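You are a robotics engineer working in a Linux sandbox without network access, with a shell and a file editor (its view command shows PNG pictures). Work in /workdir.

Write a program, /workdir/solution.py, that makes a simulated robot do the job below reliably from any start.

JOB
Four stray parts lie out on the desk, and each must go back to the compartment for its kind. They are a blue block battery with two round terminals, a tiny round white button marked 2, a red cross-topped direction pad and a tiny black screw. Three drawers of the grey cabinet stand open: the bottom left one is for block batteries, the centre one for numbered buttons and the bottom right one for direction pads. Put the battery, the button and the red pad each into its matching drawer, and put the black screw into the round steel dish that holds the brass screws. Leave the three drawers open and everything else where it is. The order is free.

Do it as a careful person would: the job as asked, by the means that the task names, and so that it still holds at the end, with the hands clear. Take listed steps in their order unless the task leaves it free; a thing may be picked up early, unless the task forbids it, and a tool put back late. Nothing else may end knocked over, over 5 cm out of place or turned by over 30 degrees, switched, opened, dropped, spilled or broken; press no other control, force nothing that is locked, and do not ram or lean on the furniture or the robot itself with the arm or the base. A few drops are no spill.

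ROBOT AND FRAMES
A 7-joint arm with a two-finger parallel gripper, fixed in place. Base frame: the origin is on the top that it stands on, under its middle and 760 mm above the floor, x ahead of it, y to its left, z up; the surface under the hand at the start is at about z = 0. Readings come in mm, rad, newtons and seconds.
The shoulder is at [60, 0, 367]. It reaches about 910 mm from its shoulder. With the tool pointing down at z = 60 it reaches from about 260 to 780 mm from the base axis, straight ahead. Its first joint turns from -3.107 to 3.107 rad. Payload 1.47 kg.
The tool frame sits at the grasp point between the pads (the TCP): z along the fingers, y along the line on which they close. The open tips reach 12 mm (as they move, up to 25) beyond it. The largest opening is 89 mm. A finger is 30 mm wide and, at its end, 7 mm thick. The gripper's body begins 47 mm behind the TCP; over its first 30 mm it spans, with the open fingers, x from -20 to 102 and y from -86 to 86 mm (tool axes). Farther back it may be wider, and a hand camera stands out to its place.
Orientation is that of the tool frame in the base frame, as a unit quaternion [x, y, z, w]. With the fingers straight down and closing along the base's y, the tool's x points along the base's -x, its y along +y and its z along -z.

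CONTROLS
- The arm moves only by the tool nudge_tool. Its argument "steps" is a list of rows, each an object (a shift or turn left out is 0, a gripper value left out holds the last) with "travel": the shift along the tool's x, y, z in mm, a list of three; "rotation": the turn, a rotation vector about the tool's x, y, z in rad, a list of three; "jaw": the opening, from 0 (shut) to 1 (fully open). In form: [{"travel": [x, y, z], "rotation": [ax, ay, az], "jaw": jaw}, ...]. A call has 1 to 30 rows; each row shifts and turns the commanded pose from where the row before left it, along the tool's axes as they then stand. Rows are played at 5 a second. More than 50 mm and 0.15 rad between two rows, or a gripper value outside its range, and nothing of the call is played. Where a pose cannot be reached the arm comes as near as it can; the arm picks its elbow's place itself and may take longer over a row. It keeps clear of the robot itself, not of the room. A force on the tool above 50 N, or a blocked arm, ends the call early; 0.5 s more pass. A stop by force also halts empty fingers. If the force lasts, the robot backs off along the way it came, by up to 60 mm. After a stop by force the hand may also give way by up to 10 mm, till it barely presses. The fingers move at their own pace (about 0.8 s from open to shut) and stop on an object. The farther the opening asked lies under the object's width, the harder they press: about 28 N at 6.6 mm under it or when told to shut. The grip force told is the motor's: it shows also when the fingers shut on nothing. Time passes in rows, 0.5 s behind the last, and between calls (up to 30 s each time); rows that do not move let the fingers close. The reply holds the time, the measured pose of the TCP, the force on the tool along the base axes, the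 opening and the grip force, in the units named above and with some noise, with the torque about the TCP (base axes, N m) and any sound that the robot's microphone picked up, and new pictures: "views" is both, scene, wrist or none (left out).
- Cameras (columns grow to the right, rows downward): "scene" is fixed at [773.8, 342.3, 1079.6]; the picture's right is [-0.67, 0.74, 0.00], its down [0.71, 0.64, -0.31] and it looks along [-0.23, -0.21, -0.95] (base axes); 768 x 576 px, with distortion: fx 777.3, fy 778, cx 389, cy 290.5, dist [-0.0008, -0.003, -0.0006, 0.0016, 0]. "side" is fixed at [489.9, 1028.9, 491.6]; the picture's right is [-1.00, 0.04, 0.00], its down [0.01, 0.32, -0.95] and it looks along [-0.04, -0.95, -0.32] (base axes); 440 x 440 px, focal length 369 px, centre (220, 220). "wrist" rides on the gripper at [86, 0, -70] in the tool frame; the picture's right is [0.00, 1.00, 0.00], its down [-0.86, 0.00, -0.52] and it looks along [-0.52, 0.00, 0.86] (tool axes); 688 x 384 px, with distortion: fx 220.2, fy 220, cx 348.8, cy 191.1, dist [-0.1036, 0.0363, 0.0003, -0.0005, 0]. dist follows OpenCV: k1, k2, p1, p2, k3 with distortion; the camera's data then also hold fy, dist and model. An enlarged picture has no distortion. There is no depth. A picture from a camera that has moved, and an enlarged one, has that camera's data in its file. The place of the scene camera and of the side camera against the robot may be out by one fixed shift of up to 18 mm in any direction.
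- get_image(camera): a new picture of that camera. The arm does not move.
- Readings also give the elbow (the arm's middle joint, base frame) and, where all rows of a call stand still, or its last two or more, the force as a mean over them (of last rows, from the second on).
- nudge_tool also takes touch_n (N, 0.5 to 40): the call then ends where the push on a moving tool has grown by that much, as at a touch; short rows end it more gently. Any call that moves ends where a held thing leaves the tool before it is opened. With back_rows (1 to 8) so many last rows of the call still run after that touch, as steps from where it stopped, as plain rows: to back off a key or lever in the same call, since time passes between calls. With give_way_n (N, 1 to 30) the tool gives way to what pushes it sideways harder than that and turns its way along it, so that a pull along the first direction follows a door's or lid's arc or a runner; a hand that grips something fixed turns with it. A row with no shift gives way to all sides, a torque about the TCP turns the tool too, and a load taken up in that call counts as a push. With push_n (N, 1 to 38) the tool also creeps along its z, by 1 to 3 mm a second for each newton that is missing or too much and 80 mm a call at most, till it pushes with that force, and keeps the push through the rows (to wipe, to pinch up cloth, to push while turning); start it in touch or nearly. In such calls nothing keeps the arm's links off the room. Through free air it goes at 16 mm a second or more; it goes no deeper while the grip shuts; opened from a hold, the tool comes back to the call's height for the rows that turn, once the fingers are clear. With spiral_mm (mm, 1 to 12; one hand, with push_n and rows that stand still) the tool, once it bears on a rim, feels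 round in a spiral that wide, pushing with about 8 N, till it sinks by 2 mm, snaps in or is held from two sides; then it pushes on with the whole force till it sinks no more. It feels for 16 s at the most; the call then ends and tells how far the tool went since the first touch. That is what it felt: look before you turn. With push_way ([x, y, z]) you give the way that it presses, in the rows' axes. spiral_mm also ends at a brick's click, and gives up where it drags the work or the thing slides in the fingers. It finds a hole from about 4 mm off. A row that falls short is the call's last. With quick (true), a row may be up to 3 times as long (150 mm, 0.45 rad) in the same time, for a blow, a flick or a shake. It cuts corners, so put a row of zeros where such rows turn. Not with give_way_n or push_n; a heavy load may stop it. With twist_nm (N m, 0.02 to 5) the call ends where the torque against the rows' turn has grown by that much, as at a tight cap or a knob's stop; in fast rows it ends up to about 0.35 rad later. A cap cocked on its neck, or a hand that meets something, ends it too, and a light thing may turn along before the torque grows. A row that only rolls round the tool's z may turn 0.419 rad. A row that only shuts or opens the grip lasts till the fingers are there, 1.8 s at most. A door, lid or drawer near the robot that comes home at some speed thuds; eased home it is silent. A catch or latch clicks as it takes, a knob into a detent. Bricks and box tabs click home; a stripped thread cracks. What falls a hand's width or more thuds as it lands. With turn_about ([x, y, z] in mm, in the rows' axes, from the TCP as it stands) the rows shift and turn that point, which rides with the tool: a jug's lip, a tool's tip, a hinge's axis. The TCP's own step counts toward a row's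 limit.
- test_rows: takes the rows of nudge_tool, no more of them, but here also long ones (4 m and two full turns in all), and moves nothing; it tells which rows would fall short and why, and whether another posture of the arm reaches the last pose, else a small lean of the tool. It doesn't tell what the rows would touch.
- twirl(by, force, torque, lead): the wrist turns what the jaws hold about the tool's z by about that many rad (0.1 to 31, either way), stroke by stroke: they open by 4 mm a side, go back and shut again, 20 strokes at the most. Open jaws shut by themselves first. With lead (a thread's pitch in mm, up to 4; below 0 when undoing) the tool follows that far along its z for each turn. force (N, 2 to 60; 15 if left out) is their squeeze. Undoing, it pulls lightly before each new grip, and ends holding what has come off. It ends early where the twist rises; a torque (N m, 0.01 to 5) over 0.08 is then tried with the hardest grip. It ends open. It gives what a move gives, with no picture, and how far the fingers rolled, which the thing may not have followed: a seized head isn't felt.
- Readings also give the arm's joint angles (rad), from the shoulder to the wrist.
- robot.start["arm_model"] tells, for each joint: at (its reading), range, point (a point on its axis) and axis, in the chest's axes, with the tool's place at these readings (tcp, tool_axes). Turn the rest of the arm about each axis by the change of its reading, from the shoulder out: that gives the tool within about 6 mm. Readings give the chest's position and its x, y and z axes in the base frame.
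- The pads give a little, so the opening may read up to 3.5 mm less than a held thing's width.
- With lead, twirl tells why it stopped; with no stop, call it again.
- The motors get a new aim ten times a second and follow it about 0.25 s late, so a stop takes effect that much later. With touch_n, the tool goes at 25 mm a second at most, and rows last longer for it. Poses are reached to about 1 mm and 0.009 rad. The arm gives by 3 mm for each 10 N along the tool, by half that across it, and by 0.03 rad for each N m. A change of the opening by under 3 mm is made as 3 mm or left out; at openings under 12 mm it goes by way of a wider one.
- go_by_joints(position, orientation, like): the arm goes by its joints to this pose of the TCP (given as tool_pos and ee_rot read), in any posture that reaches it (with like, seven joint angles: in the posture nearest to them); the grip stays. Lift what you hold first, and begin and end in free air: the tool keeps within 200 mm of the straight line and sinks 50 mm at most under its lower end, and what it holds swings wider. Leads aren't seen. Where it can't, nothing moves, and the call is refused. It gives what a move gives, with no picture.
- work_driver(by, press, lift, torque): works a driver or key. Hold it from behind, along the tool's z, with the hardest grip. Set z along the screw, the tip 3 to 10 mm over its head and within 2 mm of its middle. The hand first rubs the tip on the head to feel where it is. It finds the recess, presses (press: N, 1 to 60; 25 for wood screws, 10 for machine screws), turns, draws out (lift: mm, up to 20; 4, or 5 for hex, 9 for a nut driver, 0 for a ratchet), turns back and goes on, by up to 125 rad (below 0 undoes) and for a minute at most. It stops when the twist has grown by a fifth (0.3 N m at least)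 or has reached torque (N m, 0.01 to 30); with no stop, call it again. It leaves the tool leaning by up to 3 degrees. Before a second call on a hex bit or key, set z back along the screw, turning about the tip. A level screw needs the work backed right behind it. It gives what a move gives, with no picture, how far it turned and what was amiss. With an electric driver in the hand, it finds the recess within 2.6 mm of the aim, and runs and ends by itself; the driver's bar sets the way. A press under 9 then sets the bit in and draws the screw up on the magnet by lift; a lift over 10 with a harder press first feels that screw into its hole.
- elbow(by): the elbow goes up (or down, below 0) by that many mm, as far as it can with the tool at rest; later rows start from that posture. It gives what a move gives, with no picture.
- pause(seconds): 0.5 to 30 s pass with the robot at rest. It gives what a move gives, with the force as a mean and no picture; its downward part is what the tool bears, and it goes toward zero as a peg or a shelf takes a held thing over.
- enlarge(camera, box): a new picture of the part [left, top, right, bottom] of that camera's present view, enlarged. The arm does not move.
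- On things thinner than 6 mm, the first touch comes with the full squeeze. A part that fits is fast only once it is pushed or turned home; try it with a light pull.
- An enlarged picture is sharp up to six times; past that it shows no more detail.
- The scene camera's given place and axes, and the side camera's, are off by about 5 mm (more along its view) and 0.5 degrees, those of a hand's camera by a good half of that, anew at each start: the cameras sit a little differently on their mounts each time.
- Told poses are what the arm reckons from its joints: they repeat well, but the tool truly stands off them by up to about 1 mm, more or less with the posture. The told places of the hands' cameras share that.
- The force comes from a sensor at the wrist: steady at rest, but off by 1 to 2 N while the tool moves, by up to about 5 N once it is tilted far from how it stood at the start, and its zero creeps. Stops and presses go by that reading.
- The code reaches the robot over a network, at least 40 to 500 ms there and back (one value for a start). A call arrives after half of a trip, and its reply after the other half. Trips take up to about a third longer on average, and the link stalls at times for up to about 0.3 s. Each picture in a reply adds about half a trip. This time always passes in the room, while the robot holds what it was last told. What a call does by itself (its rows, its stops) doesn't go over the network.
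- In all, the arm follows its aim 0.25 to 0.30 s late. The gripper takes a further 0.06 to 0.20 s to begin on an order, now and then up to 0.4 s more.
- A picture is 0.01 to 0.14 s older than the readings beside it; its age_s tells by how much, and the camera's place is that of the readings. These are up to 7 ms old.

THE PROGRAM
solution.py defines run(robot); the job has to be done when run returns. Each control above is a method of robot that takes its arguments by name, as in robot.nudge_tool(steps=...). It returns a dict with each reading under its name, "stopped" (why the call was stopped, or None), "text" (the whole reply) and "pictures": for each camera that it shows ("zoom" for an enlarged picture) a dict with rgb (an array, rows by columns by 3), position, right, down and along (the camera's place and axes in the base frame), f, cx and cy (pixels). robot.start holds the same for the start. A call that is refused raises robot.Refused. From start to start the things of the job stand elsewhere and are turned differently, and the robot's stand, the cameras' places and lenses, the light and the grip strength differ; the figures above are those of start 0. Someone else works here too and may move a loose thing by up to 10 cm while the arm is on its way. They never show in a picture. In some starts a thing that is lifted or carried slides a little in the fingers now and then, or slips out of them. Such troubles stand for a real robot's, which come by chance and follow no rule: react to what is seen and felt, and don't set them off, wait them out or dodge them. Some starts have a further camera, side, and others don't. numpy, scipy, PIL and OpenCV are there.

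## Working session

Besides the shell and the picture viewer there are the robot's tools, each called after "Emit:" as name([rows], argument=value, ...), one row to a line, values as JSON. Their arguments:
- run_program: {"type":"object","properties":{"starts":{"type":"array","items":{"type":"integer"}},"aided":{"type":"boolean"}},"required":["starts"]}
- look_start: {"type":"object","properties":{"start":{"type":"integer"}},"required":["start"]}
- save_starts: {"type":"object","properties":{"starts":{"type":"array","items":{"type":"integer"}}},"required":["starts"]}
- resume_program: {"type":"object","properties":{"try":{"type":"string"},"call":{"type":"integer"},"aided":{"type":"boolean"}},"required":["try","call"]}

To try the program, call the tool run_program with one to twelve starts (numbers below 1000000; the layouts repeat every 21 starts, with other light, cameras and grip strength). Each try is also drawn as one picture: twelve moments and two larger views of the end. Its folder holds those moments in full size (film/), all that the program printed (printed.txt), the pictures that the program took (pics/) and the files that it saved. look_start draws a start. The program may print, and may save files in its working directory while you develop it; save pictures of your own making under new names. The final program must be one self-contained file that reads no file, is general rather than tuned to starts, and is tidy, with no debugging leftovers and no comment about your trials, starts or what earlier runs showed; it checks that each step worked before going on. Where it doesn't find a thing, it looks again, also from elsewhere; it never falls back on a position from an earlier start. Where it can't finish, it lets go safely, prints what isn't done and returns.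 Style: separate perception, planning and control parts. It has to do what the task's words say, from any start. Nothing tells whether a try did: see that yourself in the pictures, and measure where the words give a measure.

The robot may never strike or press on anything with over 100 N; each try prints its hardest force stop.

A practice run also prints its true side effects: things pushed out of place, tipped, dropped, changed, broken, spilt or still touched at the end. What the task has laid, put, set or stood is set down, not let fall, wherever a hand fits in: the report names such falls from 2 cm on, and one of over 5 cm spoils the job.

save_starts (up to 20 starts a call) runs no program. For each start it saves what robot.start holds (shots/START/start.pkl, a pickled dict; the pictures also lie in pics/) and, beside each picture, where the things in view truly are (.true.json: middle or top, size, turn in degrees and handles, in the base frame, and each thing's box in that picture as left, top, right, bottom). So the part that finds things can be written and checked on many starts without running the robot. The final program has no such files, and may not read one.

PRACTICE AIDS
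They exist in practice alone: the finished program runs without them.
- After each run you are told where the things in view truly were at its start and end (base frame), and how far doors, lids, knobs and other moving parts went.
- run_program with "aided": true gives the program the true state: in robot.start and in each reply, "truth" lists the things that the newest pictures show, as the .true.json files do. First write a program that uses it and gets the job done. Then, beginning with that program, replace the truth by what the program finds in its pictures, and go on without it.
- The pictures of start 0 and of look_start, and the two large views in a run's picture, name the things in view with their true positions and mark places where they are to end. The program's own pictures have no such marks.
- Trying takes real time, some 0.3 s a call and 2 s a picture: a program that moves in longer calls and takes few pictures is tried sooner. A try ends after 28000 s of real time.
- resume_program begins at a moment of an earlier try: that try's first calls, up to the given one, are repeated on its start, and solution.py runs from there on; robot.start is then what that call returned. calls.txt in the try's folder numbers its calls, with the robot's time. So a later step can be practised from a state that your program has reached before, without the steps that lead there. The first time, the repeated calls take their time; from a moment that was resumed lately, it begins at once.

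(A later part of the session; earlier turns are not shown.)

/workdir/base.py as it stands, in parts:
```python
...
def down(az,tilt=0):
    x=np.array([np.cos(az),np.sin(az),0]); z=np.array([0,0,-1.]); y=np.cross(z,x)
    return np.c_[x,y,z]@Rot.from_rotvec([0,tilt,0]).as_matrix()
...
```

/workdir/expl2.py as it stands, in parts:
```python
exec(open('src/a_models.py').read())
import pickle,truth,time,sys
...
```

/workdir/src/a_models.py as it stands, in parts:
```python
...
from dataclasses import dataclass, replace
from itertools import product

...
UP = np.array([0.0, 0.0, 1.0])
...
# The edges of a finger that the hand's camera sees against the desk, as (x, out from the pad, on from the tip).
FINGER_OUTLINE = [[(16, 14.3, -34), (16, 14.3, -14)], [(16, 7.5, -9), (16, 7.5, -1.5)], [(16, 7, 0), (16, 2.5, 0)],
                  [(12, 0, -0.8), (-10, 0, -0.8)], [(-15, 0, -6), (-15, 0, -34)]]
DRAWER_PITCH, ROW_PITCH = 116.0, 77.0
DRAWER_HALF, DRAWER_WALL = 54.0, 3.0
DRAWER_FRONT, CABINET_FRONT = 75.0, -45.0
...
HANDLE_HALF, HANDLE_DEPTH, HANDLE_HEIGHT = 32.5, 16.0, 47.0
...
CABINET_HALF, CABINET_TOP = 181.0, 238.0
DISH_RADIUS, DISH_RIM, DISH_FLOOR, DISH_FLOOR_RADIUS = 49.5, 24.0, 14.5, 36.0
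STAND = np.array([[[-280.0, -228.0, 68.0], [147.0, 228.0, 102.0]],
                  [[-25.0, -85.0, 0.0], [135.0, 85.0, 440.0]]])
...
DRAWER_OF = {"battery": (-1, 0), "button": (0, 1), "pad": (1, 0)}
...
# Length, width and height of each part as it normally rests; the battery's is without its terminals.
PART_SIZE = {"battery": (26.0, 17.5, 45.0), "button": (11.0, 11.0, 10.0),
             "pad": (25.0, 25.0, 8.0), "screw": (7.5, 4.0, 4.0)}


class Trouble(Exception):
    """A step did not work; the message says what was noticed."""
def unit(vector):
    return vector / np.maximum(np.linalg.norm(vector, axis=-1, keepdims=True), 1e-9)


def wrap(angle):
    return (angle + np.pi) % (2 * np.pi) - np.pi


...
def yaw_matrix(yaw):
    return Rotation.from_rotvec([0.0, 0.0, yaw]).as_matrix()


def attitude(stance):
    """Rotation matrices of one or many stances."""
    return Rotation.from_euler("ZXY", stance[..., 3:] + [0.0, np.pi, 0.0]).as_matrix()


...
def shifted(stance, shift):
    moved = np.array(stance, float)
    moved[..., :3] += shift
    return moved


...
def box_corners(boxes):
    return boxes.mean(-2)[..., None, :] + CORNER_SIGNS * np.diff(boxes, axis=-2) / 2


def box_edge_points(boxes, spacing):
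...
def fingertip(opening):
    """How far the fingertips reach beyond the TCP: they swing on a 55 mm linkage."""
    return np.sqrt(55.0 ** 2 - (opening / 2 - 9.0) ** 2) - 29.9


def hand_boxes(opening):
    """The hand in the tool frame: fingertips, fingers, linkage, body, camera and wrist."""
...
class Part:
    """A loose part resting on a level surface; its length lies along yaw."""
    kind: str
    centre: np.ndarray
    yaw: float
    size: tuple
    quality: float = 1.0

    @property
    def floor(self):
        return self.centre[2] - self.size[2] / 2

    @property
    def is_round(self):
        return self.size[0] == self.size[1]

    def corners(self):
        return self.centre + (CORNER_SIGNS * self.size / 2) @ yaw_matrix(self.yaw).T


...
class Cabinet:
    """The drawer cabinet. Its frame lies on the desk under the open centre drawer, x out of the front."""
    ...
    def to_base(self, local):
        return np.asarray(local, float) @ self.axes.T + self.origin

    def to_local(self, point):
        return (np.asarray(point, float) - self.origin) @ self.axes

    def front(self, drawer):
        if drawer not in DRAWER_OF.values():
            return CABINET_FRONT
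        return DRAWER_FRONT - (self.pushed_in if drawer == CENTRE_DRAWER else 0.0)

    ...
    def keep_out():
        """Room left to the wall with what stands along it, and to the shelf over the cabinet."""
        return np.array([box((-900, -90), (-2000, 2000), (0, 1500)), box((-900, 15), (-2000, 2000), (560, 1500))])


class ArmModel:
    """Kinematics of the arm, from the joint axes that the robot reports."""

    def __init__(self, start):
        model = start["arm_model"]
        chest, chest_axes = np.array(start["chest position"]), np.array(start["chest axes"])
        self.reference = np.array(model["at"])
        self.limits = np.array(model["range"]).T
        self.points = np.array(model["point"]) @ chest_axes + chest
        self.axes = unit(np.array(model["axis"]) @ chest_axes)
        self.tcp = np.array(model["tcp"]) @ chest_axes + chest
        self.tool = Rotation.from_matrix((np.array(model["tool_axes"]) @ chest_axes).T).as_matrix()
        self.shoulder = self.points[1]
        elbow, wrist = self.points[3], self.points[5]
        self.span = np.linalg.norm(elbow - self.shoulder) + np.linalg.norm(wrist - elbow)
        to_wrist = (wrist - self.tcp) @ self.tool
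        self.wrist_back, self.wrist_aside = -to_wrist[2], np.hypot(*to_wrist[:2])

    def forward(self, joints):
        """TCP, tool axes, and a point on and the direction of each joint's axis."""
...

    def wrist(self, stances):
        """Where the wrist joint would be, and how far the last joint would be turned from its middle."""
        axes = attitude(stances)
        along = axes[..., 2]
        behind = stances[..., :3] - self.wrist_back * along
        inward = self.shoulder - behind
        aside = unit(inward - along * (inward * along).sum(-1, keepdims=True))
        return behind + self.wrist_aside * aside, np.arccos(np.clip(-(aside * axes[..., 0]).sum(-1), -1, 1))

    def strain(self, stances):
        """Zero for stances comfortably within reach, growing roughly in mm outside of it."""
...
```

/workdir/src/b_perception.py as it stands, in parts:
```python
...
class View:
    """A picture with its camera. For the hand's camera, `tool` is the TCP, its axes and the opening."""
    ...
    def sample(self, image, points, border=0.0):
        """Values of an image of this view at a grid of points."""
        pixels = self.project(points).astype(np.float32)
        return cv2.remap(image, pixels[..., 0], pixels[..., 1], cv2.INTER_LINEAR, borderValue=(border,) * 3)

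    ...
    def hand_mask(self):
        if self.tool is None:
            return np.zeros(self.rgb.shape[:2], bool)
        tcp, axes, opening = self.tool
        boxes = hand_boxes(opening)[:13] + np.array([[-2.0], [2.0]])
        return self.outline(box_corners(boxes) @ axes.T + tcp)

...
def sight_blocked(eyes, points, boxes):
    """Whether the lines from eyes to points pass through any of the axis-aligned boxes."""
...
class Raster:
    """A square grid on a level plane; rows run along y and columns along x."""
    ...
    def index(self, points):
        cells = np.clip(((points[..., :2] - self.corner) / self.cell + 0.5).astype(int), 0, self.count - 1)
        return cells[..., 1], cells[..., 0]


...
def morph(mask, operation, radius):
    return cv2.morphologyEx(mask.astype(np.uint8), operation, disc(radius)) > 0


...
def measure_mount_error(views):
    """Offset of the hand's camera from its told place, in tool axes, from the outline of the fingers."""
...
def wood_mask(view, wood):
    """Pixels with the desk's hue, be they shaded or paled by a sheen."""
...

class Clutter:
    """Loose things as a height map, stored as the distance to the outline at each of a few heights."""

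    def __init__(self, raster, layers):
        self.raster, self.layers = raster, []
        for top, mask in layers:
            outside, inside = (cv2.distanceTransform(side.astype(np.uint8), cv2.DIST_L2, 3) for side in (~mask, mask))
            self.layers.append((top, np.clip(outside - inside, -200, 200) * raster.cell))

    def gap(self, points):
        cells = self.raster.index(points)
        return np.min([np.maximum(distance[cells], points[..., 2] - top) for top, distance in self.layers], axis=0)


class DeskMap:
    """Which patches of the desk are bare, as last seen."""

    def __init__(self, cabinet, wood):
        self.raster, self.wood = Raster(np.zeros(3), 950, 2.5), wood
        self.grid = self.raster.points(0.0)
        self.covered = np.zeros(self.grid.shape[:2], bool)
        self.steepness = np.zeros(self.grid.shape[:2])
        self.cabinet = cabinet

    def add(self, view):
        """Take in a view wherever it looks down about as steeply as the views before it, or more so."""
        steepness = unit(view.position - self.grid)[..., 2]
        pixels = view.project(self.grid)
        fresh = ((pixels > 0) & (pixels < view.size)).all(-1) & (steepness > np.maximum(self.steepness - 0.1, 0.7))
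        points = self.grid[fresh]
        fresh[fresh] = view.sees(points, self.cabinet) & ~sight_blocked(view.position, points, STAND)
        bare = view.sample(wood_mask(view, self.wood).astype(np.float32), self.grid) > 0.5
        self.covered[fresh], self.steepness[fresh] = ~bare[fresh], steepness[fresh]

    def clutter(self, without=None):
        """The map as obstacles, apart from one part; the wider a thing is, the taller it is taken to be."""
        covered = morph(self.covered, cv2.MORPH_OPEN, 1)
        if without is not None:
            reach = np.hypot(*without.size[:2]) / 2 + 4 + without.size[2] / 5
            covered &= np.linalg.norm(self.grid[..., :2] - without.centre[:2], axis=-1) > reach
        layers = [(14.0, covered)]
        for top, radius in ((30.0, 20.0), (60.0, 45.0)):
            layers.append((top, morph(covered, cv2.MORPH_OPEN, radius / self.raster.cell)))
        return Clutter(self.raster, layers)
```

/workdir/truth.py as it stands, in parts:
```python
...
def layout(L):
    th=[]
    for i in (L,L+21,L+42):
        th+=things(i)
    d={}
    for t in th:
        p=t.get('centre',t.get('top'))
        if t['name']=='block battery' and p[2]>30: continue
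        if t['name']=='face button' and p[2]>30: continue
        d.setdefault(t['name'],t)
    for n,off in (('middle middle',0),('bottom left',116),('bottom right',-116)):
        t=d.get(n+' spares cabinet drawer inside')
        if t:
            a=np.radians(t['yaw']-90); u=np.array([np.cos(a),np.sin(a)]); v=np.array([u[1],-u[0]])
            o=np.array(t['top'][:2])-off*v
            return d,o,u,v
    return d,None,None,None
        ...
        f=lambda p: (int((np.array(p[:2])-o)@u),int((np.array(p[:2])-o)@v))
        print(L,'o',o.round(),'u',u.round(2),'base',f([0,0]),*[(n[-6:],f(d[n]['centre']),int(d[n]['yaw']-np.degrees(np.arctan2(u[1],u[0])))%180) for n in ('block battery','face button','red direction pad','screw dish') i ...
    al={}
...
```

```bash
cd /workdir; python3 - <<'EOF'
import re
s=open('src/a_models.py').read()
a=s.index('FINGER_OUTLINE = ');b=s.index('DRAWER_PITCH, ROW')
s=s[:a]+'''FINGER_OUTLINE = [[(16, 8.6, -9), (16, 8.6, -1.5)], [(16.9, 7, 0.5), (16.9, 2.5, 0.5)],
                  [(12, 0, -0.4), (-8, 0, -0.4)], [(-11.6, 0, -6), (-11.6, 0, -34)]]
'''+s[b:]
# arm model: reach only
a=s.index('class ArmModel:');b=s.index('    def wrist(self')
s=s[:a]+'''class ArmModel:
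    """The arm's reach, from the joint axes that the robot reports."""

    def __init__(self, start):
        model = start["arm_model"]
        chest, chest_axes = np.array(start["chest position"]), np.array(start["chest axes"])
        _, self.shoulder, _, elbow, _, wrist, _ = np.array(model["point"]) @ chest_axes + chest
        self.span = np.linalg.norm(elbow - self.shoulder) + np.linalg.norm(wrist - elbow)
        to_wrist = np.array(model["tool_axes"]) @ np.subtract(model["point"][5], model["tcp"])
        self.wrist_back, self.wrist_aside = -to_wrist[2], np.hypot(*to_wrist[:2])

'''+s[b:]
open('src/a_models.py','w').write(s)
EOF
cat > t3.py <<'EOF'
for f in('a_models','b_perception'): exec(open(f'src/{f}.py').read())
import pickle,truth,time
np.set_printoptions(suppress=True,precision=2,linewidth=200)
S=pickle.load(open('runs/004_start0/S.pkl','rb'));d=np.load('mount0.npy')
r=S['fing'];p,R=r['pose']
t=time.time();print(measure_mount_error([View(r['pictures']['zoom'],(p,R,r['w']))]),d,time.time()-t)
a=ArmModel(pickle.load(open('shots/0/start.pkl','rb')));print(a.span,a.wrist_back,a.wrist_aside,a.shoulder)
for off in(.3,.4,.5,.6):
  st=np.array([60+385,0,310,np.pi+off,0,-.55]);w,tw=a.wrist(st);print(off,w,tw,np.linalg.norm(w-a.shoulder))
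for k in('bat','fing','front'):
  c=S[k]['pictures']['zoom'];p,R=S[k]['pose'];print({k:v for k,v in c.items() if k!='rgb'},c['along']@R,(c['position']-p)@R)
EOF
python3 t3.py; cat runs/004_start0/solution.py | head -60
```

```text
(array([ 1.36, -2.44,  1.94]), np.float64(1.0)) [ 1.79 -2.8   2.25  2.2  -4.91 -1.86] 0.27179789543151855
648.8628900026695 246.79534 76.06198063519773 [ 60.1   -0.09 367.  ]
0.3 [255.9  -28.89 483.49] 2.760546509104941 229.6471804855463
0.4 [259.58 -38.61 485.56] 2.6388971179051546 235.22789599442297
0.5 [264.29 -48.34 488.05] 2.52129683294141 242.2307527101826
0.6 [270.03 -58.01 490.87] 2.4081055876181106 250.53282748946748
{'position': array([521.9, 446.4, 201.6]), 'right': array([0.7 , 0.71, 0.  ]), 'down': array([ 0.61, -0.6 ,  0.52]), 'along': array([ 0.37, -0.36, -0.86]), 'f': 737.5, 'cx': 353.5, 'cy': 327.7, 'age_s': 0.022} [-0.52  0.    0.86] [ 88.02  -0.35 -70.23]
{'position': array([521.9, 446.4, 201.5]), 'right': array([0.7 , 0.71, 0.  ]), 'down': array([ 0.61, -0.6 ,  0.52]), 'along': array([ 0.37, -0.36, -0.86]), 'f': 446.9, 'cx': 344.1, 'cy': 34.4, 'age_s': 0.019} [-0.52  0.    0.86] [ 88.02  -0.35 -70.13]
{'position': array([595.9, 300.5, 179.4]), 'right': array([0.71, 0.7 , 0.01]), 'down': array([ 0.28, -0.3 ,  0.91]), 'along': array([ 0.64, -0.64, -0.41]), 'f': 324.2, 'cx': 342.9, 'cy': 197.8, 'age_s': 0.019} [-0.52  0.    0.86] [ 87.6   -0.49 -71.86]
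import numpy as np, cv2, pickle, time
from scipy.spatial.transform import Rotation as Rot
def pose(r): return np.array(r['tool_pos'],float), Rot.from_quat(r['ee_rot']).as_matrix()
def rows_to(p0,R0,p1,R1,jaw=None,step=45,turn=0.14):
    rv=Rot.from_matrix(R0.T@R1).as_rotvec()
    n=max(1,int(np.ceil(max(np.linalg.norm(p1-p0)/step,np.linalg.norm(rv)/turn))))
    rows=[];R=R0
    for k in range(n):
        row={'travel':(R.T@(p1-p0)/n).tolist(),'rotation':(rv/n).tolist()}
        if jaw is not None: row['jaw']=jaw
        rows.append(row); R=R@Rot.from_rotvec(rv/n).as_matrix()
    return rows
def down(az,tilt=0):
    x=np.array([np.cos(az),np.sin(az),0]); z=np.array([0,0,-1.]); y=np.cross(z,x)
    return np.c_[x,y,z]@Rot.from_rotvec([0,tilt,0]).as_matrix()
class Arm:
    def __init__(s,robot): s.r=robot; s.last=robot.start
    def go(s,p,R,jaw=None,**k):
        rows=rows_to(*pose(s.last),np.array(p,float),R,jaw)
        while rows:
            s.last=s.r.nudge_tool(steps=rows[:30],**(k if len(rows)<=30 else {})); rows=rows[30:]
            if s.last['stopped']: print('stopped',s.last['stopped']); break
        print('go',np.round(p,1),'->',s.last['tool_pos'],s.last['clock'],s.last['force'],s.last['width'],s.last['joint angles'])
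        return s.last
def proj(c,P):
    d=np.atleast_2d(P)-c['position']; z=d@c['along']; x=d@c['right']/z; y=d@c['down']/z
    if 'dist' in c and c['dist'] is not None:
        k1,k2,p1,p2,k3=c['dist']; r=x*x+y*y; g=1+k1*r+k2*r*r+k3*r**3
        x,y=x*g+2*p1*x*y+p2*(r+2*x*x), y*g+p1*(r+2*y*y)+2*p2*x*y
    return np.c_[c['cx']+c['f']*x,c['cy']+c.get('fy',c['f'])*y]
def run(robot):
    a=Arm(robot); S={}
    def zoom(name,P,k,cam='wrist'):
        c=a.last['pictures'][cam] if cam=='wrist' else robot.start['pictures'][cam]
        H,Wd=c['rgb'].shape[:2]
        q=proj(c,P)[0]; w=Wd/k;h=H/k
        l=np.clip(q[0]-w/2,0,Wd-w);t=np.clip(q[1]-h/2,0,H-h)
        r=robot.enlarge(camera=cam,box=[int(l),int(t),int(l+w),int(t+h)]); r['pose']=pose(a.last); r['w']=a.last['width']; S[name]=r
    o=np.array([782,116,0.]);u=np.array([-.7071,.7071,0]);v=np.array([.7071,.7071,0])
    W=lambda a,b,c:o+a*u+b*v+[0,0,c]
    az=np.radians(135)
    for k,(azz,j) in enumerate(((180,0.3),(90,0.3),(90,0.6))):
        r=a.go([490,450,330],down(np.radians(azz)),j,views='wrist');S['w%d'%k]=r
        zoom('g%d'%k,[490,450,400],3.2,'side')
    r=a.go(W(330,50,130),down(az),1,views='wrist'); zoom('bat',W(349,49,24),3.5)
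    zoom('fing',np.array(r['tool_pos'])+[0,0,-5],2.2)
    r=a.go(W(200,-190,130),down(az),1,views='wrist'); zoom('but',W(251,-212,5),6); zoom('pad',W(118,-151,4),6)
    r=a.go(W(330,-260,200),down(np.radians(90)),1,views='wrist'); zoom('dish',W(430,-328,12),2.5);zoom('plate',[100,0,100],1.0)
    r=a.go(W(200,-100,250),down(az),1)
    r=a.go(W(150,0,170),down(az,-0.6),1,views='wrist');S['f']=r; zoom('front',W(50,0,80),1.6)
    r=a.go(W(180,0,250),down(np.radians(45)),1)
    r=a.go(W(100,0,250),down(np.radians(-45),0.5),1,views='wrist');S['t']=r
    zoom('top',W(20,0,80),1.3);zoom('topL',W(20,116,30),3.5);zoom('topM',W(20,0,100),2.5);zoom('topR',W(20,-116,30),3.5)
    pickle.dump(S,open('S.pkl','wb'))
```

```bash
cd /workdir; cat > src/c_planning.py <<'EOF'
# ======================================================================================================
# Planning
# ======================================================================================================

# Clearances kept in free travel, in the order of Room.gaps: furniture, desk, loose things, reach.
EMPTY_MARGINS = np.array([20.0, 70.0, 20.0, 0.0])
LOADED_MARGINS = np.array([16.0, 26.0, 9.0, 0.0])
HOVER = 65.0
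LONGEST_FALL = 38.0


def box_gap(positions, axes, own, others):
    """Least separation of boxes on posed frames from axis-aligned boxes; below zero where they overlap."""
    own_axes = axes.transpose(0, 2, 1)
    crossed = np.cross(own_axes[:, :, None], np.eye(3)).reshape(-1, 9, 3) + 1e-6
    normals = unit(np.concatenate([np.broadcast_to(np.eye(3), axes.shape), own_axes, crossed], axis=1))
    own_middle = (normals @ positions[:, :, None] + normals @ axes @ own.mean(1).T).astype(np.float32)
    own_reach = (np.abs(normals @ axes) @ (own[:, 1] - own[:, 0]).T / 2).astype(np.float32)
    gaps = []
    for low, high in others:
        middle, reach = (normals @ (low + high) / 2).astype(np.float32), np.abs(normals) @ (high - low) / 2
        apart = np.abs(own_middle - middle[..., None]) - own_reach - reach.astype(np.float32)[..., None]
        gaps.append(apart.max(1).min(1))
    return np.min(gaps, axis=0)


def evolve(cost, low, high, samples=2000, seeds=16, rounds=20):
    """Minimise a cost within bounds from many starting points; gives the ends reached, the best first."""
    random, low, high = np.random.default_rng(0), np.array(low, float), np.array(high, float)
    values = random.uniform(low, high, (samples, len(low)))
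    costs = cost(values)
    keep = np.argsort(costs)[:seeds]
    values, costs, each = values[keep], costs[keep], np.arange(seeds)
    for spread in np.geomspace(0.12, 0.006, rounds):
        trials = np.clip(values[:, None] + spread * (high - low) * random.normal(size=(seeds, 16, len(low))), low, high)
        trial_costs = cost(trials.reshape(-1, len(low))).reshape(seeds, -1)
        best = trial_costs.argmin(1)
        better = trial_costs[each, best] < costs
        values[better], costs[better] = trials[each, best][better], trial_costs[each, best][better]
    order = np.argsort(costs)
    return values[order], costs[order]


def shortfall(values, wanted):
    return np.maximum(wanted - values, 0.0)


def distinct(items, stance_of):
    """Items in their order, without those whose stance is much like an earlier one."""
    kept = []
    for item in items:
        differences = [stance_of(item) - stance_of(other) for other in kept]
        if all(np.linalg.norm(d[:3]) + 100 * np.abs(wrap(d[3:])).sum() > 25 for d in differences):
            kept.append(item)
    return kept


@dataclass
class Load:
    """A held part: its size, and its centre and axes in the tool frame (one set, or one for each stance)."""
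    size: tuple
    centre: np.ndarray
    axes: np.ndarray

    def posed(self, stances):
        axes = attitude(stances)
        return stances[..., :3] + (axes @ self.centre[..., None])[..., 0], axes @ self.axes


@dataclass
class Grasp:
    """A way to take a part. It is `square` when the pads meet the part's faces without turning it."""
    part: Part
    stance: np.ndarray
    width: float
    load: Load
    square: bool
    cost: float = 0.0

    @property
    def opening(self):
        spare = {"screw": 10.0, "button": 14.0}.get(self.part.kind, 16.0)
        return self.width + spare + (0.0 if self.square else 10.0)

    @property
    def release_opening(self):
        return max(self.width + 7.0, 13.0)

    @property
    def hover(self):
        return shifted(self.stance, -HOVER * attitude(self.stance)[:, 2])


@dataclass
class Release:
    """Where to let go of a grasped part: the hand may sink by `sink` from `stance` to set it down."""
    grasp: Grasp
    stance: np.ndarray
    sink: float
    cost: float


@dataclass
class Receptacle:
    """A level floor to put a part on: a drawer, the dish or a patch of the desk."""
    centre: np.ndarray
    yaw: float
    half: np.ndarray
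    contents: Clutter
    drawer: tuple = None

    def spot(self, local):
        return np.c_[local, np.zeros(len(local))] @ yaw_matrix(self.yaw).T + self.centre


@lru_cache
def hand_shape(opening):
    boxes = hand_boxes(opening)
    return boxes, np.concatenate([box_edge_points(boxes[:2], 6.0), box_edge_points(boxes[2:], 45.0)])


@dataclass
class Room:
    """All that the hand has to keep clear of. The drawer `hollow` may be entered."""
    arm: ArmModel
    cabinet: Cabinet
    clutter: tuple = ()
    hollow: tuple = None
    handle_held: bool = False

    def gaps(self, stances, opening, load=None):
        """For each stance the clearance from furniture, desk and loose things, and minus the arm's strain."""
        cabinet = self.cabinet
        furniture = np.concatenate([cabinet.boxes(self.hollow, not self.handle_held), cabinet.keep_out()])
        bodies = [(stances[:, :3], attitude(stances), *hand_shape(round(opening)))]
        if load is not None:
            block = np.array([[-0.5], [0.5]])[None] * load.size
            bodies.append((*load.posed(stances), block, box_edge_points(block, 6.0)))
        gaps = np.full((len(stances), 4), 200.0)
        for positions, axes, boxes, outline in bodies:
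            points = positions[:, None] + outline @ axes.transpose(0, 2, 1)
            fixed = np.minimum(box_gap(positions, axes, boxes, STAND),
                               box_gap(cabinet.to_local(positions), cabinet.axes.T @ axes, boxes, furniture))
            gaps[:, :2] = np.minimum(gaps[:, :2], np.c_[fixed, points[..., 2].min(1)])
            low = gaps[:, 1] < 150
            for clutter in self.clutter:
                gaps[low, 2] = np.minimum(gaps[low, 2], clutter.gap(points[low]).min(1))
        gaps[:, 3] = -self.arm.strain(stances)
        return gaps

    def least_gaps(self, starts, ends, opening, load=None, count=12):
        """The least clearances on straight legs between stances."""
        stances = np.linspace(starts, ends, count + 1, axis=1)[:, 1:]
        return self.gaps(stances.reshape(-1, 6), opening, load).reshape(len(starts), count, 4).min(1)


def plan_looks(room, lens, here, targets, eye, opening, leeway=40.0):
    """Stances that show the targets to the hand's camera from near the place `eye`, the best first."""
    cabinet, hand = room.cabinet, hand_boxes(opening)[:13] + np.array([[-4.0], [4.0]])
    walls = cabinet.boxes(room.hollow) + np.array([[1.0], [-1.0]])

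    def stances(values):
        return shifted(values, -attitude(values) @ lens.position)

    def cost(values):
        poses = stances(values)
        in_tool = (targets - poses[:, None, :3]) @ attitude(poses)
        in_camera = (in_tool - lens.position) @ lens.axes
        beyond = np.abs(in_camera[..., :2]) / np.maximum(in_camera[..., 2:], 20.0) - (1.2, 0.72)
        hidden = (sight_blocked(lens.position, in_tool, hand)
                  | sight_blocked(cabinet.to_local(values[:, None, :3]), cabinet.to_local(targets), walls))
        unsafe = shortfall(room.gaps(poses, opening), EMPTY_MARGINS + (8, 8, 8, 0)) @ (6, 6, 2, 8)
        return (unsafe + 150 * hidden.mean(1) + 400 * np.maximum(beyond, 0).sum(-1).mean(1)
                + 20 * (np.linalg.norm(values[:, :3] - eye, axis=1) / leeway) ** 2 + 20 * np.abs(values[:, 4])
                + 8 * np.abs(values[:, 5]) + 3 * np.abs(wrap(values[:, 3] - here[3])))

    reach = np.array([120.0, 120.0, 120.0, np.pi, 0.5, 0.9])
    middle = np.r_[eye, here[3], 0.0, 0.0]
    poses = stances(evolve(cost, middle - reach, middle + reach, samples=1200, seeds=10, rounds=14)[0])
    safe = (room.gaps(poses, opening) > (12, 40, -50, -2)).all(1)
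    return distinct(poses[safe], lambda stance: stance)


def make_grasp(part, azimuth, tilt):
    """The grasp that lays the pads on the upper part of a part, with the tool turned and tilted so."""
    turn = 0.0 if part.is_round else wrap(azimuth - part.yaw)
    quarters = round(turn / (np.pi / 2))
    width = part.size[1 - quarters % 2]
    stance = np.array([0.0, 0.0, 0.0, azimuth, 0.0, tilt])
    axes = attitude(stance)
    pad = np.array([(x, 0.0, fingertip(width) - z) for x in np.linspace(-15.5, 15.5, 17) for z in range(30)]) @ axes.T
    bite = min(part.size[2] - TIP_HEIGHT[part.kind], 19.0)
    lowest = pad[:, 2].min()
    stance[:2] = part.centre[:2] - pad[pad[:, 2] < lowest + bite].mean(0)[:2]
    stance[2] = part.floor + part.size[2] - bite - lowest
    load = Load(part.size, (part.centre - stance[:3]) @ axes, axes.T @ yaw_matrix(azimuth - quarters * np.pi / 2))
    return Grasp(part, stance, width, load, abs(turn - quarters * np.pi / 2) < 0.2)


def plan_grasps(room, part, here):
    """The grasps of a part that keep clear of the furniture, the best first."""
    azimuths = part.yaw + np.radians(np.arange(0, 360, 15))
    if part.kind == "screw":
        azimuths = part.yaw + np.radians([0, 180, 10, 190, -10, 170])
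    tilts = np.radians(np.arange(-50, 81, 5) if part.kind == "battery" else [0, -10, 10, -20, 20, -35, 35])
    by_opening = {}
    for azimuth, tilt in product(azimuths, tilts):
        grasp = make_grasp(part, azimuth, tilt)
        by_opening.setdefault(grasp.opening, []).append(grasp)
    feasible = []
    for opening, grasps in by_opening.items():
        stances = np.array([grasp.stance for grasp in grasps])
        gaps = room.least_gaps(np.array([grasp.hover for grasp in grasps]), stances, opening, count=5)
        askew = 0.0 if part.is_round else np.abs(wrap(4 * (stances[:, 3] - part.yaw))) / 4
        costs = (shortfall(gaps, (9, 0, 6, 0)) @ (3, 0, 2, 8) + 60 * askew + 0.5 * np.abs(wrap(stances[:, 3] - here[3]))
                 + (4 if part.kind == "battery" else 60) * np.abs(stances[:, 5]))
        feasible += [replace(grasp, cost=cost) for grasp, cost, gap in zip(grasps, costs, gaps)
                     if gap[0] > 2 and gap[1] > -0.5 and gap[3] > -1]
    return sorted(feasible, key=lambda grasp: grasp.cost)


def plan_releases(room, place, grasps):
    """Ways to set a part down in a place with one of its grasps, the best first.

    A battery is set down squarely on a face, which may be the next one round the closing line;
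    the flat parts may lean a little and then settle by themselves.
    """
    room = replace(room, hollow=place.drawer, clutter=(place.contents,))
    releases = []
    for width in {grasp.width for grasp in grasps}:
        best_by_tilt = {round(grasp.stance[5], 2): grasp for grasp in grasps[::-1] if grasp.width == width}
        part = grasps[0].part
        quarters = (0, -1, 1) if part.kind == "battery" and part.size[2] < max(part.size) else (0,)
        holds = sorted(((tilt + quarter * np.pi / 2, grasp, abs(quarter)) for tilt, grasp in best_by_tilt.items()
                        for quarter in quarters if abs(tilt + quarter * np.pi / 2) < 1.45), key=lambda hold: hold[0])
        releases += search_releases(room, place, holds)
    return distinct(sorted(releases, key=lambda release: release.cost), lambda release: release.stance)


def search_releases(room, place, holds):
    """Optimise where to let go, over holds of one width given as (tilt when level, grasp, quarter turns)."""
    level_tilts, grasps, turned = zip(*holds)
    centres, axes = (np.array([getattr(grasp.load, name) for grasp in grasps]) for name in ("centre", "axes"))
    hold_costs = np.array([grasp.cost for grasp in grasps]) + 5 * np.array(turned)
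    size, opening, floor = grasps[0].part.size, grasps[0].release_opening, place.centre[2]
    tips = box_corners(hand_boxes(grasps[0].width)[:2]).reshape(-1, 3)
    lean = 0.07 if grasps[0].part.kind == "battery" else 0.7

    def posed(values):
        hold = values[:, 6].astype(int)
        load = Load(size, centres[hold], axes[hold])
        stances = np.c_[np.zeros((len(values), 3)), values[:, 3:5], values[:, 5] + np.take(level_tilts, hold)]
        middle, turn = load.posed(stances)
        bottom = middle[:, 2] - np.abs(turn[:, 2]) @ size / 2
        lowest = np.minimum(bottom, (attitude(stances)[:, 2] @ tips.T).min(1))
        stances[:, :2] = (place.spot(values[:, :2]) - middle)[:, :2]
        stances[:, 2] = floor + values[:, 2] - lowest
        return stances, load, values[:, 2] + bottom - lowest

    def cost(values):
        stances, load, fall = posed(values)
        return (shortfall(room.gaps(stances, opening, load), (6, 0, 4, 0)) @ (3, 0, 2.5, 2) + 0.6 * fall
                + 0.5 * shortfall(-fall, -16) + 8 * np.abs(values[:, 4:6]).sum(1) + hold_costs[values[:, 6].astype(int)]
                + np.linalg.norm(values[:, :2] / place.half, axis=1))

    values, costs = evolve(cost, [*-place.half, 0, -np.pi, -lean, -lean, 0],
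                           [*place.half, LONGEST_FALL, np.pi, lean, lean, len(holds) - 1e-6], 4000, 24, 26)
    stances, _, falls = posed(values)
    releases = []
    for stance, fall, value, total in zip(stances, falls, values, costs):
        grasp, depths = grasps[int(value[6])], np.arange(0.0, value[2] + 4)
        gaps = room.gaps(shifted(np.tile(stance, (len(depths), 1)), -depths[:, None] * UP), opening, grasp.load)
        clear = np.logical_and.accumulate((gaps[:, 0] > 2) & (gaps[:, 2] > 1) & (gaps[:, 3] > -2))
        if clear[0] and fall <= LONGEST_FALL:
            releases.append(Release(grasp, stance, depths[clear][-1], total))
    return releases


def leg_costs(starts, ends, load):
    """Length of straight legs; a load makes the high ones dear, for it should never have far to fall."""
    change = ends - starts
    lengths = np.linalg.norm(change[..., :3], axis=-1) + 100 * np.abs(change[..., 3:]).sum(-1)
    if load is not None:
        lengths = lengths * (1 + np.maximum((starts + ends)[..., 2] / 2 - 50, 0) / 30)
    return lengths + 15 * (lengths > 0)


def escapes(room, stance, opening, load, margins):
    """Ways from a stance out to free air that never get tighter than it, as (n, 4 stances), and their costs."""
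    back, outward = -attitude(stance)[:, 2], room.cabinet.outward
    radial = unit((stance[:3] - room.arm.shoulder) * [1, 1, 0])
    stages = ([0 * UP, 35 * back, 80 * back, 55 * outward + 12 * UP, 120 * outward + 15 * UP],
              [rise * UP for rise in (0, 18, 30, 42, 55, 70, 90, 120, 170, 240)],
              [away * outward for away in (0, 50, 100, 160, 240)] + [70 * radial, -70 * radial])
    least = np.minimum(room.gaps(stance[None], opening, load)[0] - (1, 0.5, 2, 2), margins - (0, 0, 0, 2))
    ways = stance[None, None]
    for shifts in stages:
        ways = np.array([np.vstack([way, shifted(way[-1], shift)]) for way in ways for shift in shifts])
        ways = ways[(room.least_gaps(ways[:, -2], ways[:, -1], opening, load, 10) >= least).all(1)]
    ways = ways[(room.gaps(ways[:, -1], opening, load) >= margins - (0, 0, 0, 2)).all(1)]
    costs = leg_costs(ways[:, :-1], ways[:, 1:], load).sum(1)
    _, first = np.unique(ways[np.argsort(costs), -1, :3] // 22, axis=0, return_index=True)
    keep = np.argsort(costs)[np.sort(first)][:45]
    return ways[keep], costs[keep]


def plan_routes(room, start, goal, opening, load=None):
    """Routes between two stances, the best first, each as (way out, crossing, way in) lists of stances."""
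    margins = EMPTY_MARGINS if load is None else LOADED_MARGINS
    goal = np.r_[goal[:3], start[3] + wrap(goal[3] - start[3]), goal[4:]]
    (outs, out_costs), (ins, in_costs) = (escapes(room, end, opening, load, margins) for end in (start, goal))
    other_way = np.array([0, 0, 0, -2 * np.pi * np.sign(goal[3] - start[3]), 0, 0])
    options = np.array(list(product(range(len(outs)), range(len(ins)), (0, 1), (0, 1, 2))), int).reshape(-1, 4)
    first, last = outs[options[:, 0], -1], ins[options[:, 1], -1] + options[:, 2:3] * other_way
    middle = (first + last) / 2
    radii = [np.linalg.norm(stances[:, :2] - room.arm.shoulder[:2], axis=1) for stances in (first, last, middle)]
    bulge = np.choose(options[:, 3], [0.0, (radii[0] + radii[1]) / 2 - radii[2] + 30, -90.0])
    middle[:, :2] += bulge[:, None] * unit(middle[:, :2] - room.arm.shoulder[:2])
    costs = (out_costs[options[:, 0]] + in_costs[options[:, 1]] + 20 * (options[:, 3] > 0)
             + leg_costs(first, middle, load) + leg_costs(middle, last, load))
    order = np.argsort(costs)
    for batch in np.split(order, [10, 60, *range(200, 5000, 200)])[:-1]:
        for starts, ends in ((first, middle), (middle, last)):
            if len(batch):
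                batch = batch[crossable(room, starts[batch], ends[batch], opening, load, margins)]
        for index in batch:
            leaving, entering, spin, bend = options[index]
            yield (outs[leaving], [middle[index], last[index]] if bend else [last[index]],
                   ins[entering, ::-1] + spin * other_way)


def crossable(room, starts, ends, opening, load, margins):
    """Which legs keep the margins, and never take a load over a drawer that is not its own."""
    fit = (room.least_gaps(starts, ends, opening, load, 10) >= margins - (0, 0, 0, 2)).all(1)
    if load is not None:
        x, y, _ = np.moveaxis(room.cabinet.to_local(load.posed(np.linspace(starts, ends, 12).reshape(-1, 6))[0]), -1, 0)
        for drawer in set(DRAWER_OF.values()) - {room.hollow}:
            over = (x < room.cabinet.front(drawer) + 12) & (np.abs(y - drawer[0] * DRAWER_PITCH) < DRAWER_HALF)
            fit &= ~over.reshape(12, -1).any(0)
    return fit

EOF
python3 - <<'EOF'
s=open('/workdir/src/a_models.py').read()
s=s.replace("from itertools import product","from functools import lru_cache\nfrom itertools import islice, product")
s=s.replace('''"screw": (7.5, 4.0, 4.0)}
''','''"screw": (7.5, 4.0, 4.0)}
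# How far over the desk the fingertips stay when they take a part; the button's flange passes under them.
TIP_HEIGHT = {"battery": 2.0, "button": 2.5, "pad": 1.0, "screw": 0.0}
''')
s=s.replace('"button": (11.0, 11.0, 10.0)','"button": (10.0, 10.0, 10.0)')
open('/workdir/src/a_models.py','w').write(s)
s=open('/workdir/src/b_perception.py').read()
a=s.index('class DeskMap:')
s=s[:a]+'''class DeskMap:
    """The room that things on the desk may fill: whatever a picture shows bare desk through is empty."""
    LEVELS = (2.0, 14.0, 28.0, 50.0, 80.0, 100.0)

    def __init__(self, cabinet, wood):
        self.raster, self.wood = Raster(cabinet.to_base([260, 180, 0]), 640, 3.0), wood
        self.local = cabinet.to_local(self.raster.points(0.0))
        at_cabinet = (self.local[..., 0] < DRAWER_FRONT + HANDLE_DEPTH + 4) & (np.abs(self.local[..., 1]) < CABINET_HALF + 4)
        self.filled = [~at_cabinet for _ in self.LEVELS[1:]]

    def add(self, view):
        bare = morph(wood_mask(view, self.wood) & ~view.hand_mask(), cv2.MORPH_OPEN, 2).astype(np.float32)
        for height, filled in zip(self.LEVELS, self.filled):
            filled &= view.sample(bare, self.raster.points(height)) < 0.9

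    def clutter(self, parts=(), without=()):
        """The map as obstacles, with known parts added and with discs, as (centre, radius), left out."""
        grid, layers = self.raster.points(0.0), []

        def around(centre, radius):
            return np.linalg.norm(grid[..., :2] - centre[:2], axis=-1) < radius

        support = ~np.any([np.zeros(grid.shape[:2], bool)] + [around(*spot) for spot in without], axis=0)
        for top, filled in zip(self.LEVELS[1:], self.filled):
            layers.append((top, morph(filled & support, cv2.MORPH_OPEN, 1)))
            support = morph(layers[-1][1], cv2.MORPH_DILATE, 1)
        layers += [(part.size[2] + 4, around(part.centre, part.radius + 1)) for part in parts]
        return Clutter(self.raster, layers)

'''
s=s.replace('''class Clutter:
    """Loose things as a height map, stored as the distance to the outline at each of a few heights."""

    def __init__(self, raster, layers):
        self.raster, self.layers = raster, []
        for top, mask in layers:
            outside, inside = (cv2.distanceTransform(side.astype(np.uint8), cv2.DIST_L2, 3) for side in (~mask, mask))
            self.layers.append((top, np.clip(outside - inside, -200, 200) * raster.cell))
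''','''class Clutter:
    """Loose things, given as (top height, footprint mask) and kept as distances from the footprints."""

    def __init__(self, raster, layers):
        self.raster, self.layers = raster, []
        for top, mask in layers:
            outside, inside = (cv2.distanceTransform(side.astype(np.uint8), cv2.DIST_L2, 3) for side in (~mask, mask))
            self.layers.append((top, (np.clip(outside - inside, -200, 200) - 0.5) * raster.cell))
''')
open('/workdir/src/b_perception.py','w').write(s)
s=open('/workdir/src/a_models.py').read()
s=s.replace('''    def corners(self):
        return self.centre + (CORNER''','''    @property
    def radius(self):
        return self.size[0] / 2 if self.is_round else np.hypot(*self.size[:2]) / 2

    def corners(self):
        return self.centre + (CORNER''')
open('/workdir/src/a_models.py','w').write(s)
EOF
cat > t4.py <<'EOF'
for f in('a_models','b_perception','c_planning'): exec(open(f'src/{f}.py').read())
import pickle,truth,time,sys
np.set_printoptions(suppress=True,precision=1,linewidth=200)
s0=pickle.load(open('shots/0/start.pkl','rb'));arm=ArmModel(s0)
def discs(r,items): 
    g=r.points(0);return [(top,np.linalg.norm(g[...,:2]-c[:2],axis=-1)<rad) for top,c,rad in items]
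for L in map(int,sys.argv[1:]):
    d,o,u,v=truth.layout(L);cab=Cabinet(np.r_[o,0],np.arctan2(u[1],u[0]))
    P={}
    for k,n in(('battery','block battery'),('button','face button'),('pad','red direction pad')):
        if n in d: P[k]=Part(k,np.r_[d[n]['centre'][:2],PART_SIZE[k][2]/2],np.radians(d[n]['yaw']),PART_SIZE[k])
    P['screw']=Part('screw',cab.to_base([107,322,2]),L*.7,PART_SIZE['screw'])
    r=Raster(cab.to_base([260,180,0]),640,3.)
    for k,p in P.items():
        desk=Clutter(r,discs(r,[(q.size[2]+4,q.centre,q.radius) for q in P.values() if q is not p and q.kind!='battery']+[(28,cab.to_base([x,229,0]),18) for x in(66,107,149)]))
        room=Room(arm,cab,(desk,));t=time.time()
        G=plan_grasps(room,p,np.array([400,0,300,0,0,0.]));t1=time.time()-t
        if not G: print(L,k,'no grasp');continue
        if k=='screw':
            c=np.r_[d['screw dish']['centre'][:2],DISH_FLOOR];rr=Raster(c,130,1.);g=np.linalg.norm(rr.points(0)[...,:2]-c[:2],axis=-1)
            place=Receptacle(c,0.,np.array([25.,25]),Clutter(rr,[(24,(g>38)&(g<50)),(19,g<18)]))
        else:
            dr=DRAWER_OF[k];I=cab.inside(dr);c=cab.to_base(np.r_[I.mean(0)[:2],I[0,2]]);rr=Raster(c,130,1.)
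            it={'battery':[(60,(40,-132),9),(60,(40,-144),9)],'button':[(100,q,7) for q in((40,-22),(0,-22),(0,22))],'pad':[(21,(40,94),13)]}[k]
            place=Receptacle(c,cab.yaw,(I[1]-I[0])[:2]/2-8,Clutter(rr,discs(rr,[(a,cab.to_base([*b,0]),e) for a,b,e in it])),dr)
        t=time.time();Rl=plan_releases(room,place,G);t2=time.time()-t
        if not Rl: print(L,k,len(G),'no release');continue
        rel=Rl[0];g=rel.grasp;m,T=g.load.posed(rel.stance);fall=m[2]-np.abs(T[2])@p.size/2-c[2]
        room2=replace(room,hollow=place.drawer,clutter=(desk,place.contents))
        t=time.time();route=next(plan_routes(room2,g.stance,rel.stance,g.release_opening,g.load),None);t3=time.time()-t
        print(L,k,'g cost %.0f w %.0f tilt %.0f sq %d'%(g.cost,g.width,np.degrees(g.stance[5]),g.square),'| rel',cab.to_local(m)[:2].round(),np.degrees(rel.stance[3:]-[cab.yaw,0,0]).round(),'fall %.0f sink %.0f cost %.0f'%(fall,rel.sink,rel.cost),room2.gaps(rel.stance[None],g.release_opening,g.load)[0],len(Rl),
          'route',None if route is None else [cab.to_local(w[:3]).round().astype(int).tolist() for w in (route[0][-1],route[2][0])],'%.1f %.1f %.1f'%(t1,t2,t3))
EOF
python3 t4.py 0 1 12 13 14
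```

```text
0 battery g cost 5 w 18 tilt 70 sq 1 | rel [  49. -108.] [-175.    3.   66.] fall 28 sink 3 cost 34 [ 4.7 39.6  3.6 -0. ] 6 route [[354, -42, 79], [156, -106, 133]] 0.6 1.6 0.4
0 button g cost 0 w 10 tilt 0 sq 1 | rel [24.  7.] [-29.   1. -10.] fall 3 sink 6 cost 4 [ 6.5 92.3  5.  -0. ] 20 route [[222, 149, 57], [132, 2, 185]] 0.1 0.9 0.8
0 pad g cost 0 w 25 tilt 0 sq 1 | rel [ 18. 108.] [-39. -11.  -1.] fall 14 sink 4 cost 12 [ 5.6 24.8  4.7 -0. ] 17 route [[224, 151, 56], [126, 116, 118]] 0.1 0.8 0.4
0 screw g cost 0 w 4 tilt 0 sq 1 | rel [433. 326.] [16.  0. -0.] fall 9 sink 3 cost 6 [13.1 23.   4.  -0. ] 19 route [[322, 322, 55], [433, 326, 66]] 0.0 0.8 0.4
1 battery g cost 4 w 18 tilt 45 sq 1 | rel [   7. -127.] [-174.   -2.   47.] fall 6 sink 4 cost 8 [ 6.1 18.1  9.6 -0. ] 20 route [[338, -136, 85], [114, -128, 143]] 0.5 1.6 0.3
1 button g cost 0 w 10 tilt 0 sq 1 | rel [21.  3.] [-38.  -3.  -8.] fall 4 sink 7 cost 4 [ 6.2 93.3  6.2 -0. ] 19 route [[306, 63, 57], [129, 1, 186]] 0.1 0.8 0.6
1 pad g cost 0 w 25 tilt 0 sq 1 | rel [ 18. 108.] [-39. -11.  -1.] fall 14 sink 4 cost 11 [ 5.6 24.8  4.7 -0. ] 18 route [[194, 171, 56], [126, 116, 118]] 0.1 0.7 0.4
1 screw g cost 0 w 4 tilt 0 sq 1 | rel [447. 327.] [-105.   -0.   -8.] fall 9 sink 3 cost 7 [14.4 21.7  4.1 -0. ] 20 route None 0.0 0.7 0.2
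12 battery g cost 1 w 26 tilt -10 sq 1 | rel [  22. -114.] [320.   0.  -9.] fall -0 sink 3 cost 1 [ 6.6 12.   6.9 -0. ] 11 route None 0.5 1.5 0.3
12 button g cost 10 w 10 tilt -10 sq 1 | rel [30.  5.] [360.   1.  -9.] fall 2 sink 3 cost 12 [ 6.1 91.   4.  -0. ] 19 route [[231, 168, 60], [131, 5, 191]] 0.1 0.8 0.5
12 pad g cost 0 w 25 tilt 0 sq 1 | rel [ 21. 120.] [325.  -5.  -4.] fall 14 sink 4 cost 10 [ 6.  26.4  6.9 -0. ] 20 route [[228, 118, 56], [128, 122, 107]] 0.1 0.8 0.3
12 screw g cost 1 w 4 tilt 0 sq 1 | rel [418. 543.] [93.  0. -1.] fall 9 sink 3 cost 7 [ 6.2 22.7  4.  -0. ] 15 route [[162, 322, 55], [420, 614, 66]] 0.0 0.7 0.3
13 battery g cost 48 w 26 tilt 75 sq 0 | rel [  -6. -129.] [-183.    4.   71.] fall 24 sink 4 cost 68 [ 6.  36.4 15.6 -0. ] 9 route None 0.5 0.8 0.2
13 button g cost 0 w 10 tilt 0 sq 1 | rel [21.  3.] [-38.  -3.  -8.] fall 4 sink 7 cost 4 [ 6.2 93.3  6.2 -0. ] 18 route [[233, 66, 57], [129, 1, 186]] 0.1 0.8 0.6
13 pad g cost 0 w 25 tilt 0 sq 1 | rel [ 26. 118.] [-36.  -6.  -3.] fall 17 sink 4 cost 12 [ 6.  28.7  8.7 -0. ] 16 route [[199, 200, 56], [132, 120, 109]] 0.1 0.8 0.5
13 screw g cost 0 w 4 tilt 0 sq 1 | rel [300. 280.] [-220.   -0.   -0.] fall 9 sink 3 cost 6 [96.1 23.   4.  -0. ] 19 route None 0.0 0.7 0.3
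14 battery no grasp
14 button g cost 0 w 10 tilt 0 sq 1 | rel [21.  3.] [-38.  -3.  -8.] fall 4 sink 7 cost 4 [ 6.2 93.3  6.2 -0. ] 19 route [[298, 132, 57], [129, 1, 186]] 0.1 0.8 0.6
14 pad g cost 0 w 25 tilt 0 sq 1 | rel [ 18. 108.] [-39. -11.  -1.] fall 14 sink 4 cost 11 [ 5.6 24.8  4.7 -0. ] 18 route [[212, 146, 56], [126, 116, 118]] 0.1 0.8 0.4
14 screw g cost 0 w 4 tilt 0 sq 1 | rel [439. 350.] [-111.    0.  -14.] fall 9 sink 3 cost 8 [14.9 20.7  4.1 -0. ] 17 route [[262, 322, 55], [434, 338, 83]] 0.0 0.7 0.4
```

```bash
cd /workdir; cat >> t4.py <<'EOF'
        if route is None:
            for nm,e in(('start',g.stance),('goal',rel.stance)):
                w,cs=escapes(room2,e,g.release_opening,g.load,LOADED_MARGINS);print('  ',nm,e,len(w),room2.gaps(e[None],g.release_opening,g.load)[0],'twist',arm.wrist(e)[1])
EOF
python3 t4.py 1 12 13 | grep -A2 None
```

```text
1 screw g cost 0 w 4 tilt 0 sq 1 | rel [447. 327.] [-105.   -0.   -8.] fall 9 sink 3 cost 7 [14.4 21.7  4.1 -0. ] 20 route None 0.0 0.7 0.2
   start [443.7 -72.   24.7   0.7   0.    0. ] 45 [43.2 -0.3 42.4 -0. ] twist 0.8854086735269263
   goal [202.  166.3  48.6   0.5  -0.   -0.1] 0 [14.4 21.7  4.1 -0. ] twist 0.2953044400444996
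12 battery g cost 1 w 26 tilt -10 sq 1 | rel [  22. -114.] [320.   0.  -9.] fall -0 sink 3 cost 1 [ 6.6 12.   6.9 -0. ] 11 route None 0.5 1.5 0.3
   start [142.8 451.9  53.3   0.4   0.   -0.2] 45 [126.7   0.   90.2  -0. ] twist 0.8694474988333639
   goal [447.3 400.3  65.4   2.5   0.   -0.2] 0 [ 6.6 12.   6.9 -0. ] twist 1.5582888331262483
--
13 battery g cost 48 w 26 tilt 75 sq 0 | rel [  -6. -129.] [-183.    4.   71.] fall 24 sink 4 cost 68 [ 6.  36.4 15.6 -0. ] 9 route None 0.5 0.8 0.2
   start [660.2  79.9  47.4   5.3   0.    1.3] 45 [ 8.6 -0.  40.  -0. ] twist 1.988239429160215
   goal [801.  136.5  85.6  -0.8   0.1   1.2] 0 [ 6.  36.4 15.6 -0. ] twist 1.8490213141347762
--
13 screw g cost 0 w 4 tilt 0 sq 1 | rel [300. 280.] [-220.   -0.   -0.] fall 9 sink 3 cost 6 [96.1 23.   4.  -0. ] 19 route None 0.0 0.7 0.3
   start [ 408.6 -107.1   24.7   12.2    0.     0. ] 45 [87.8 -0.3 33.7 -0. ] twist 0.026999123713966674
   goal [301.9  59.5  48.1  -1.5  -0.   -0. ] 0 [96.1 23.   4.  -0. ] twist 1.73096417259868
```

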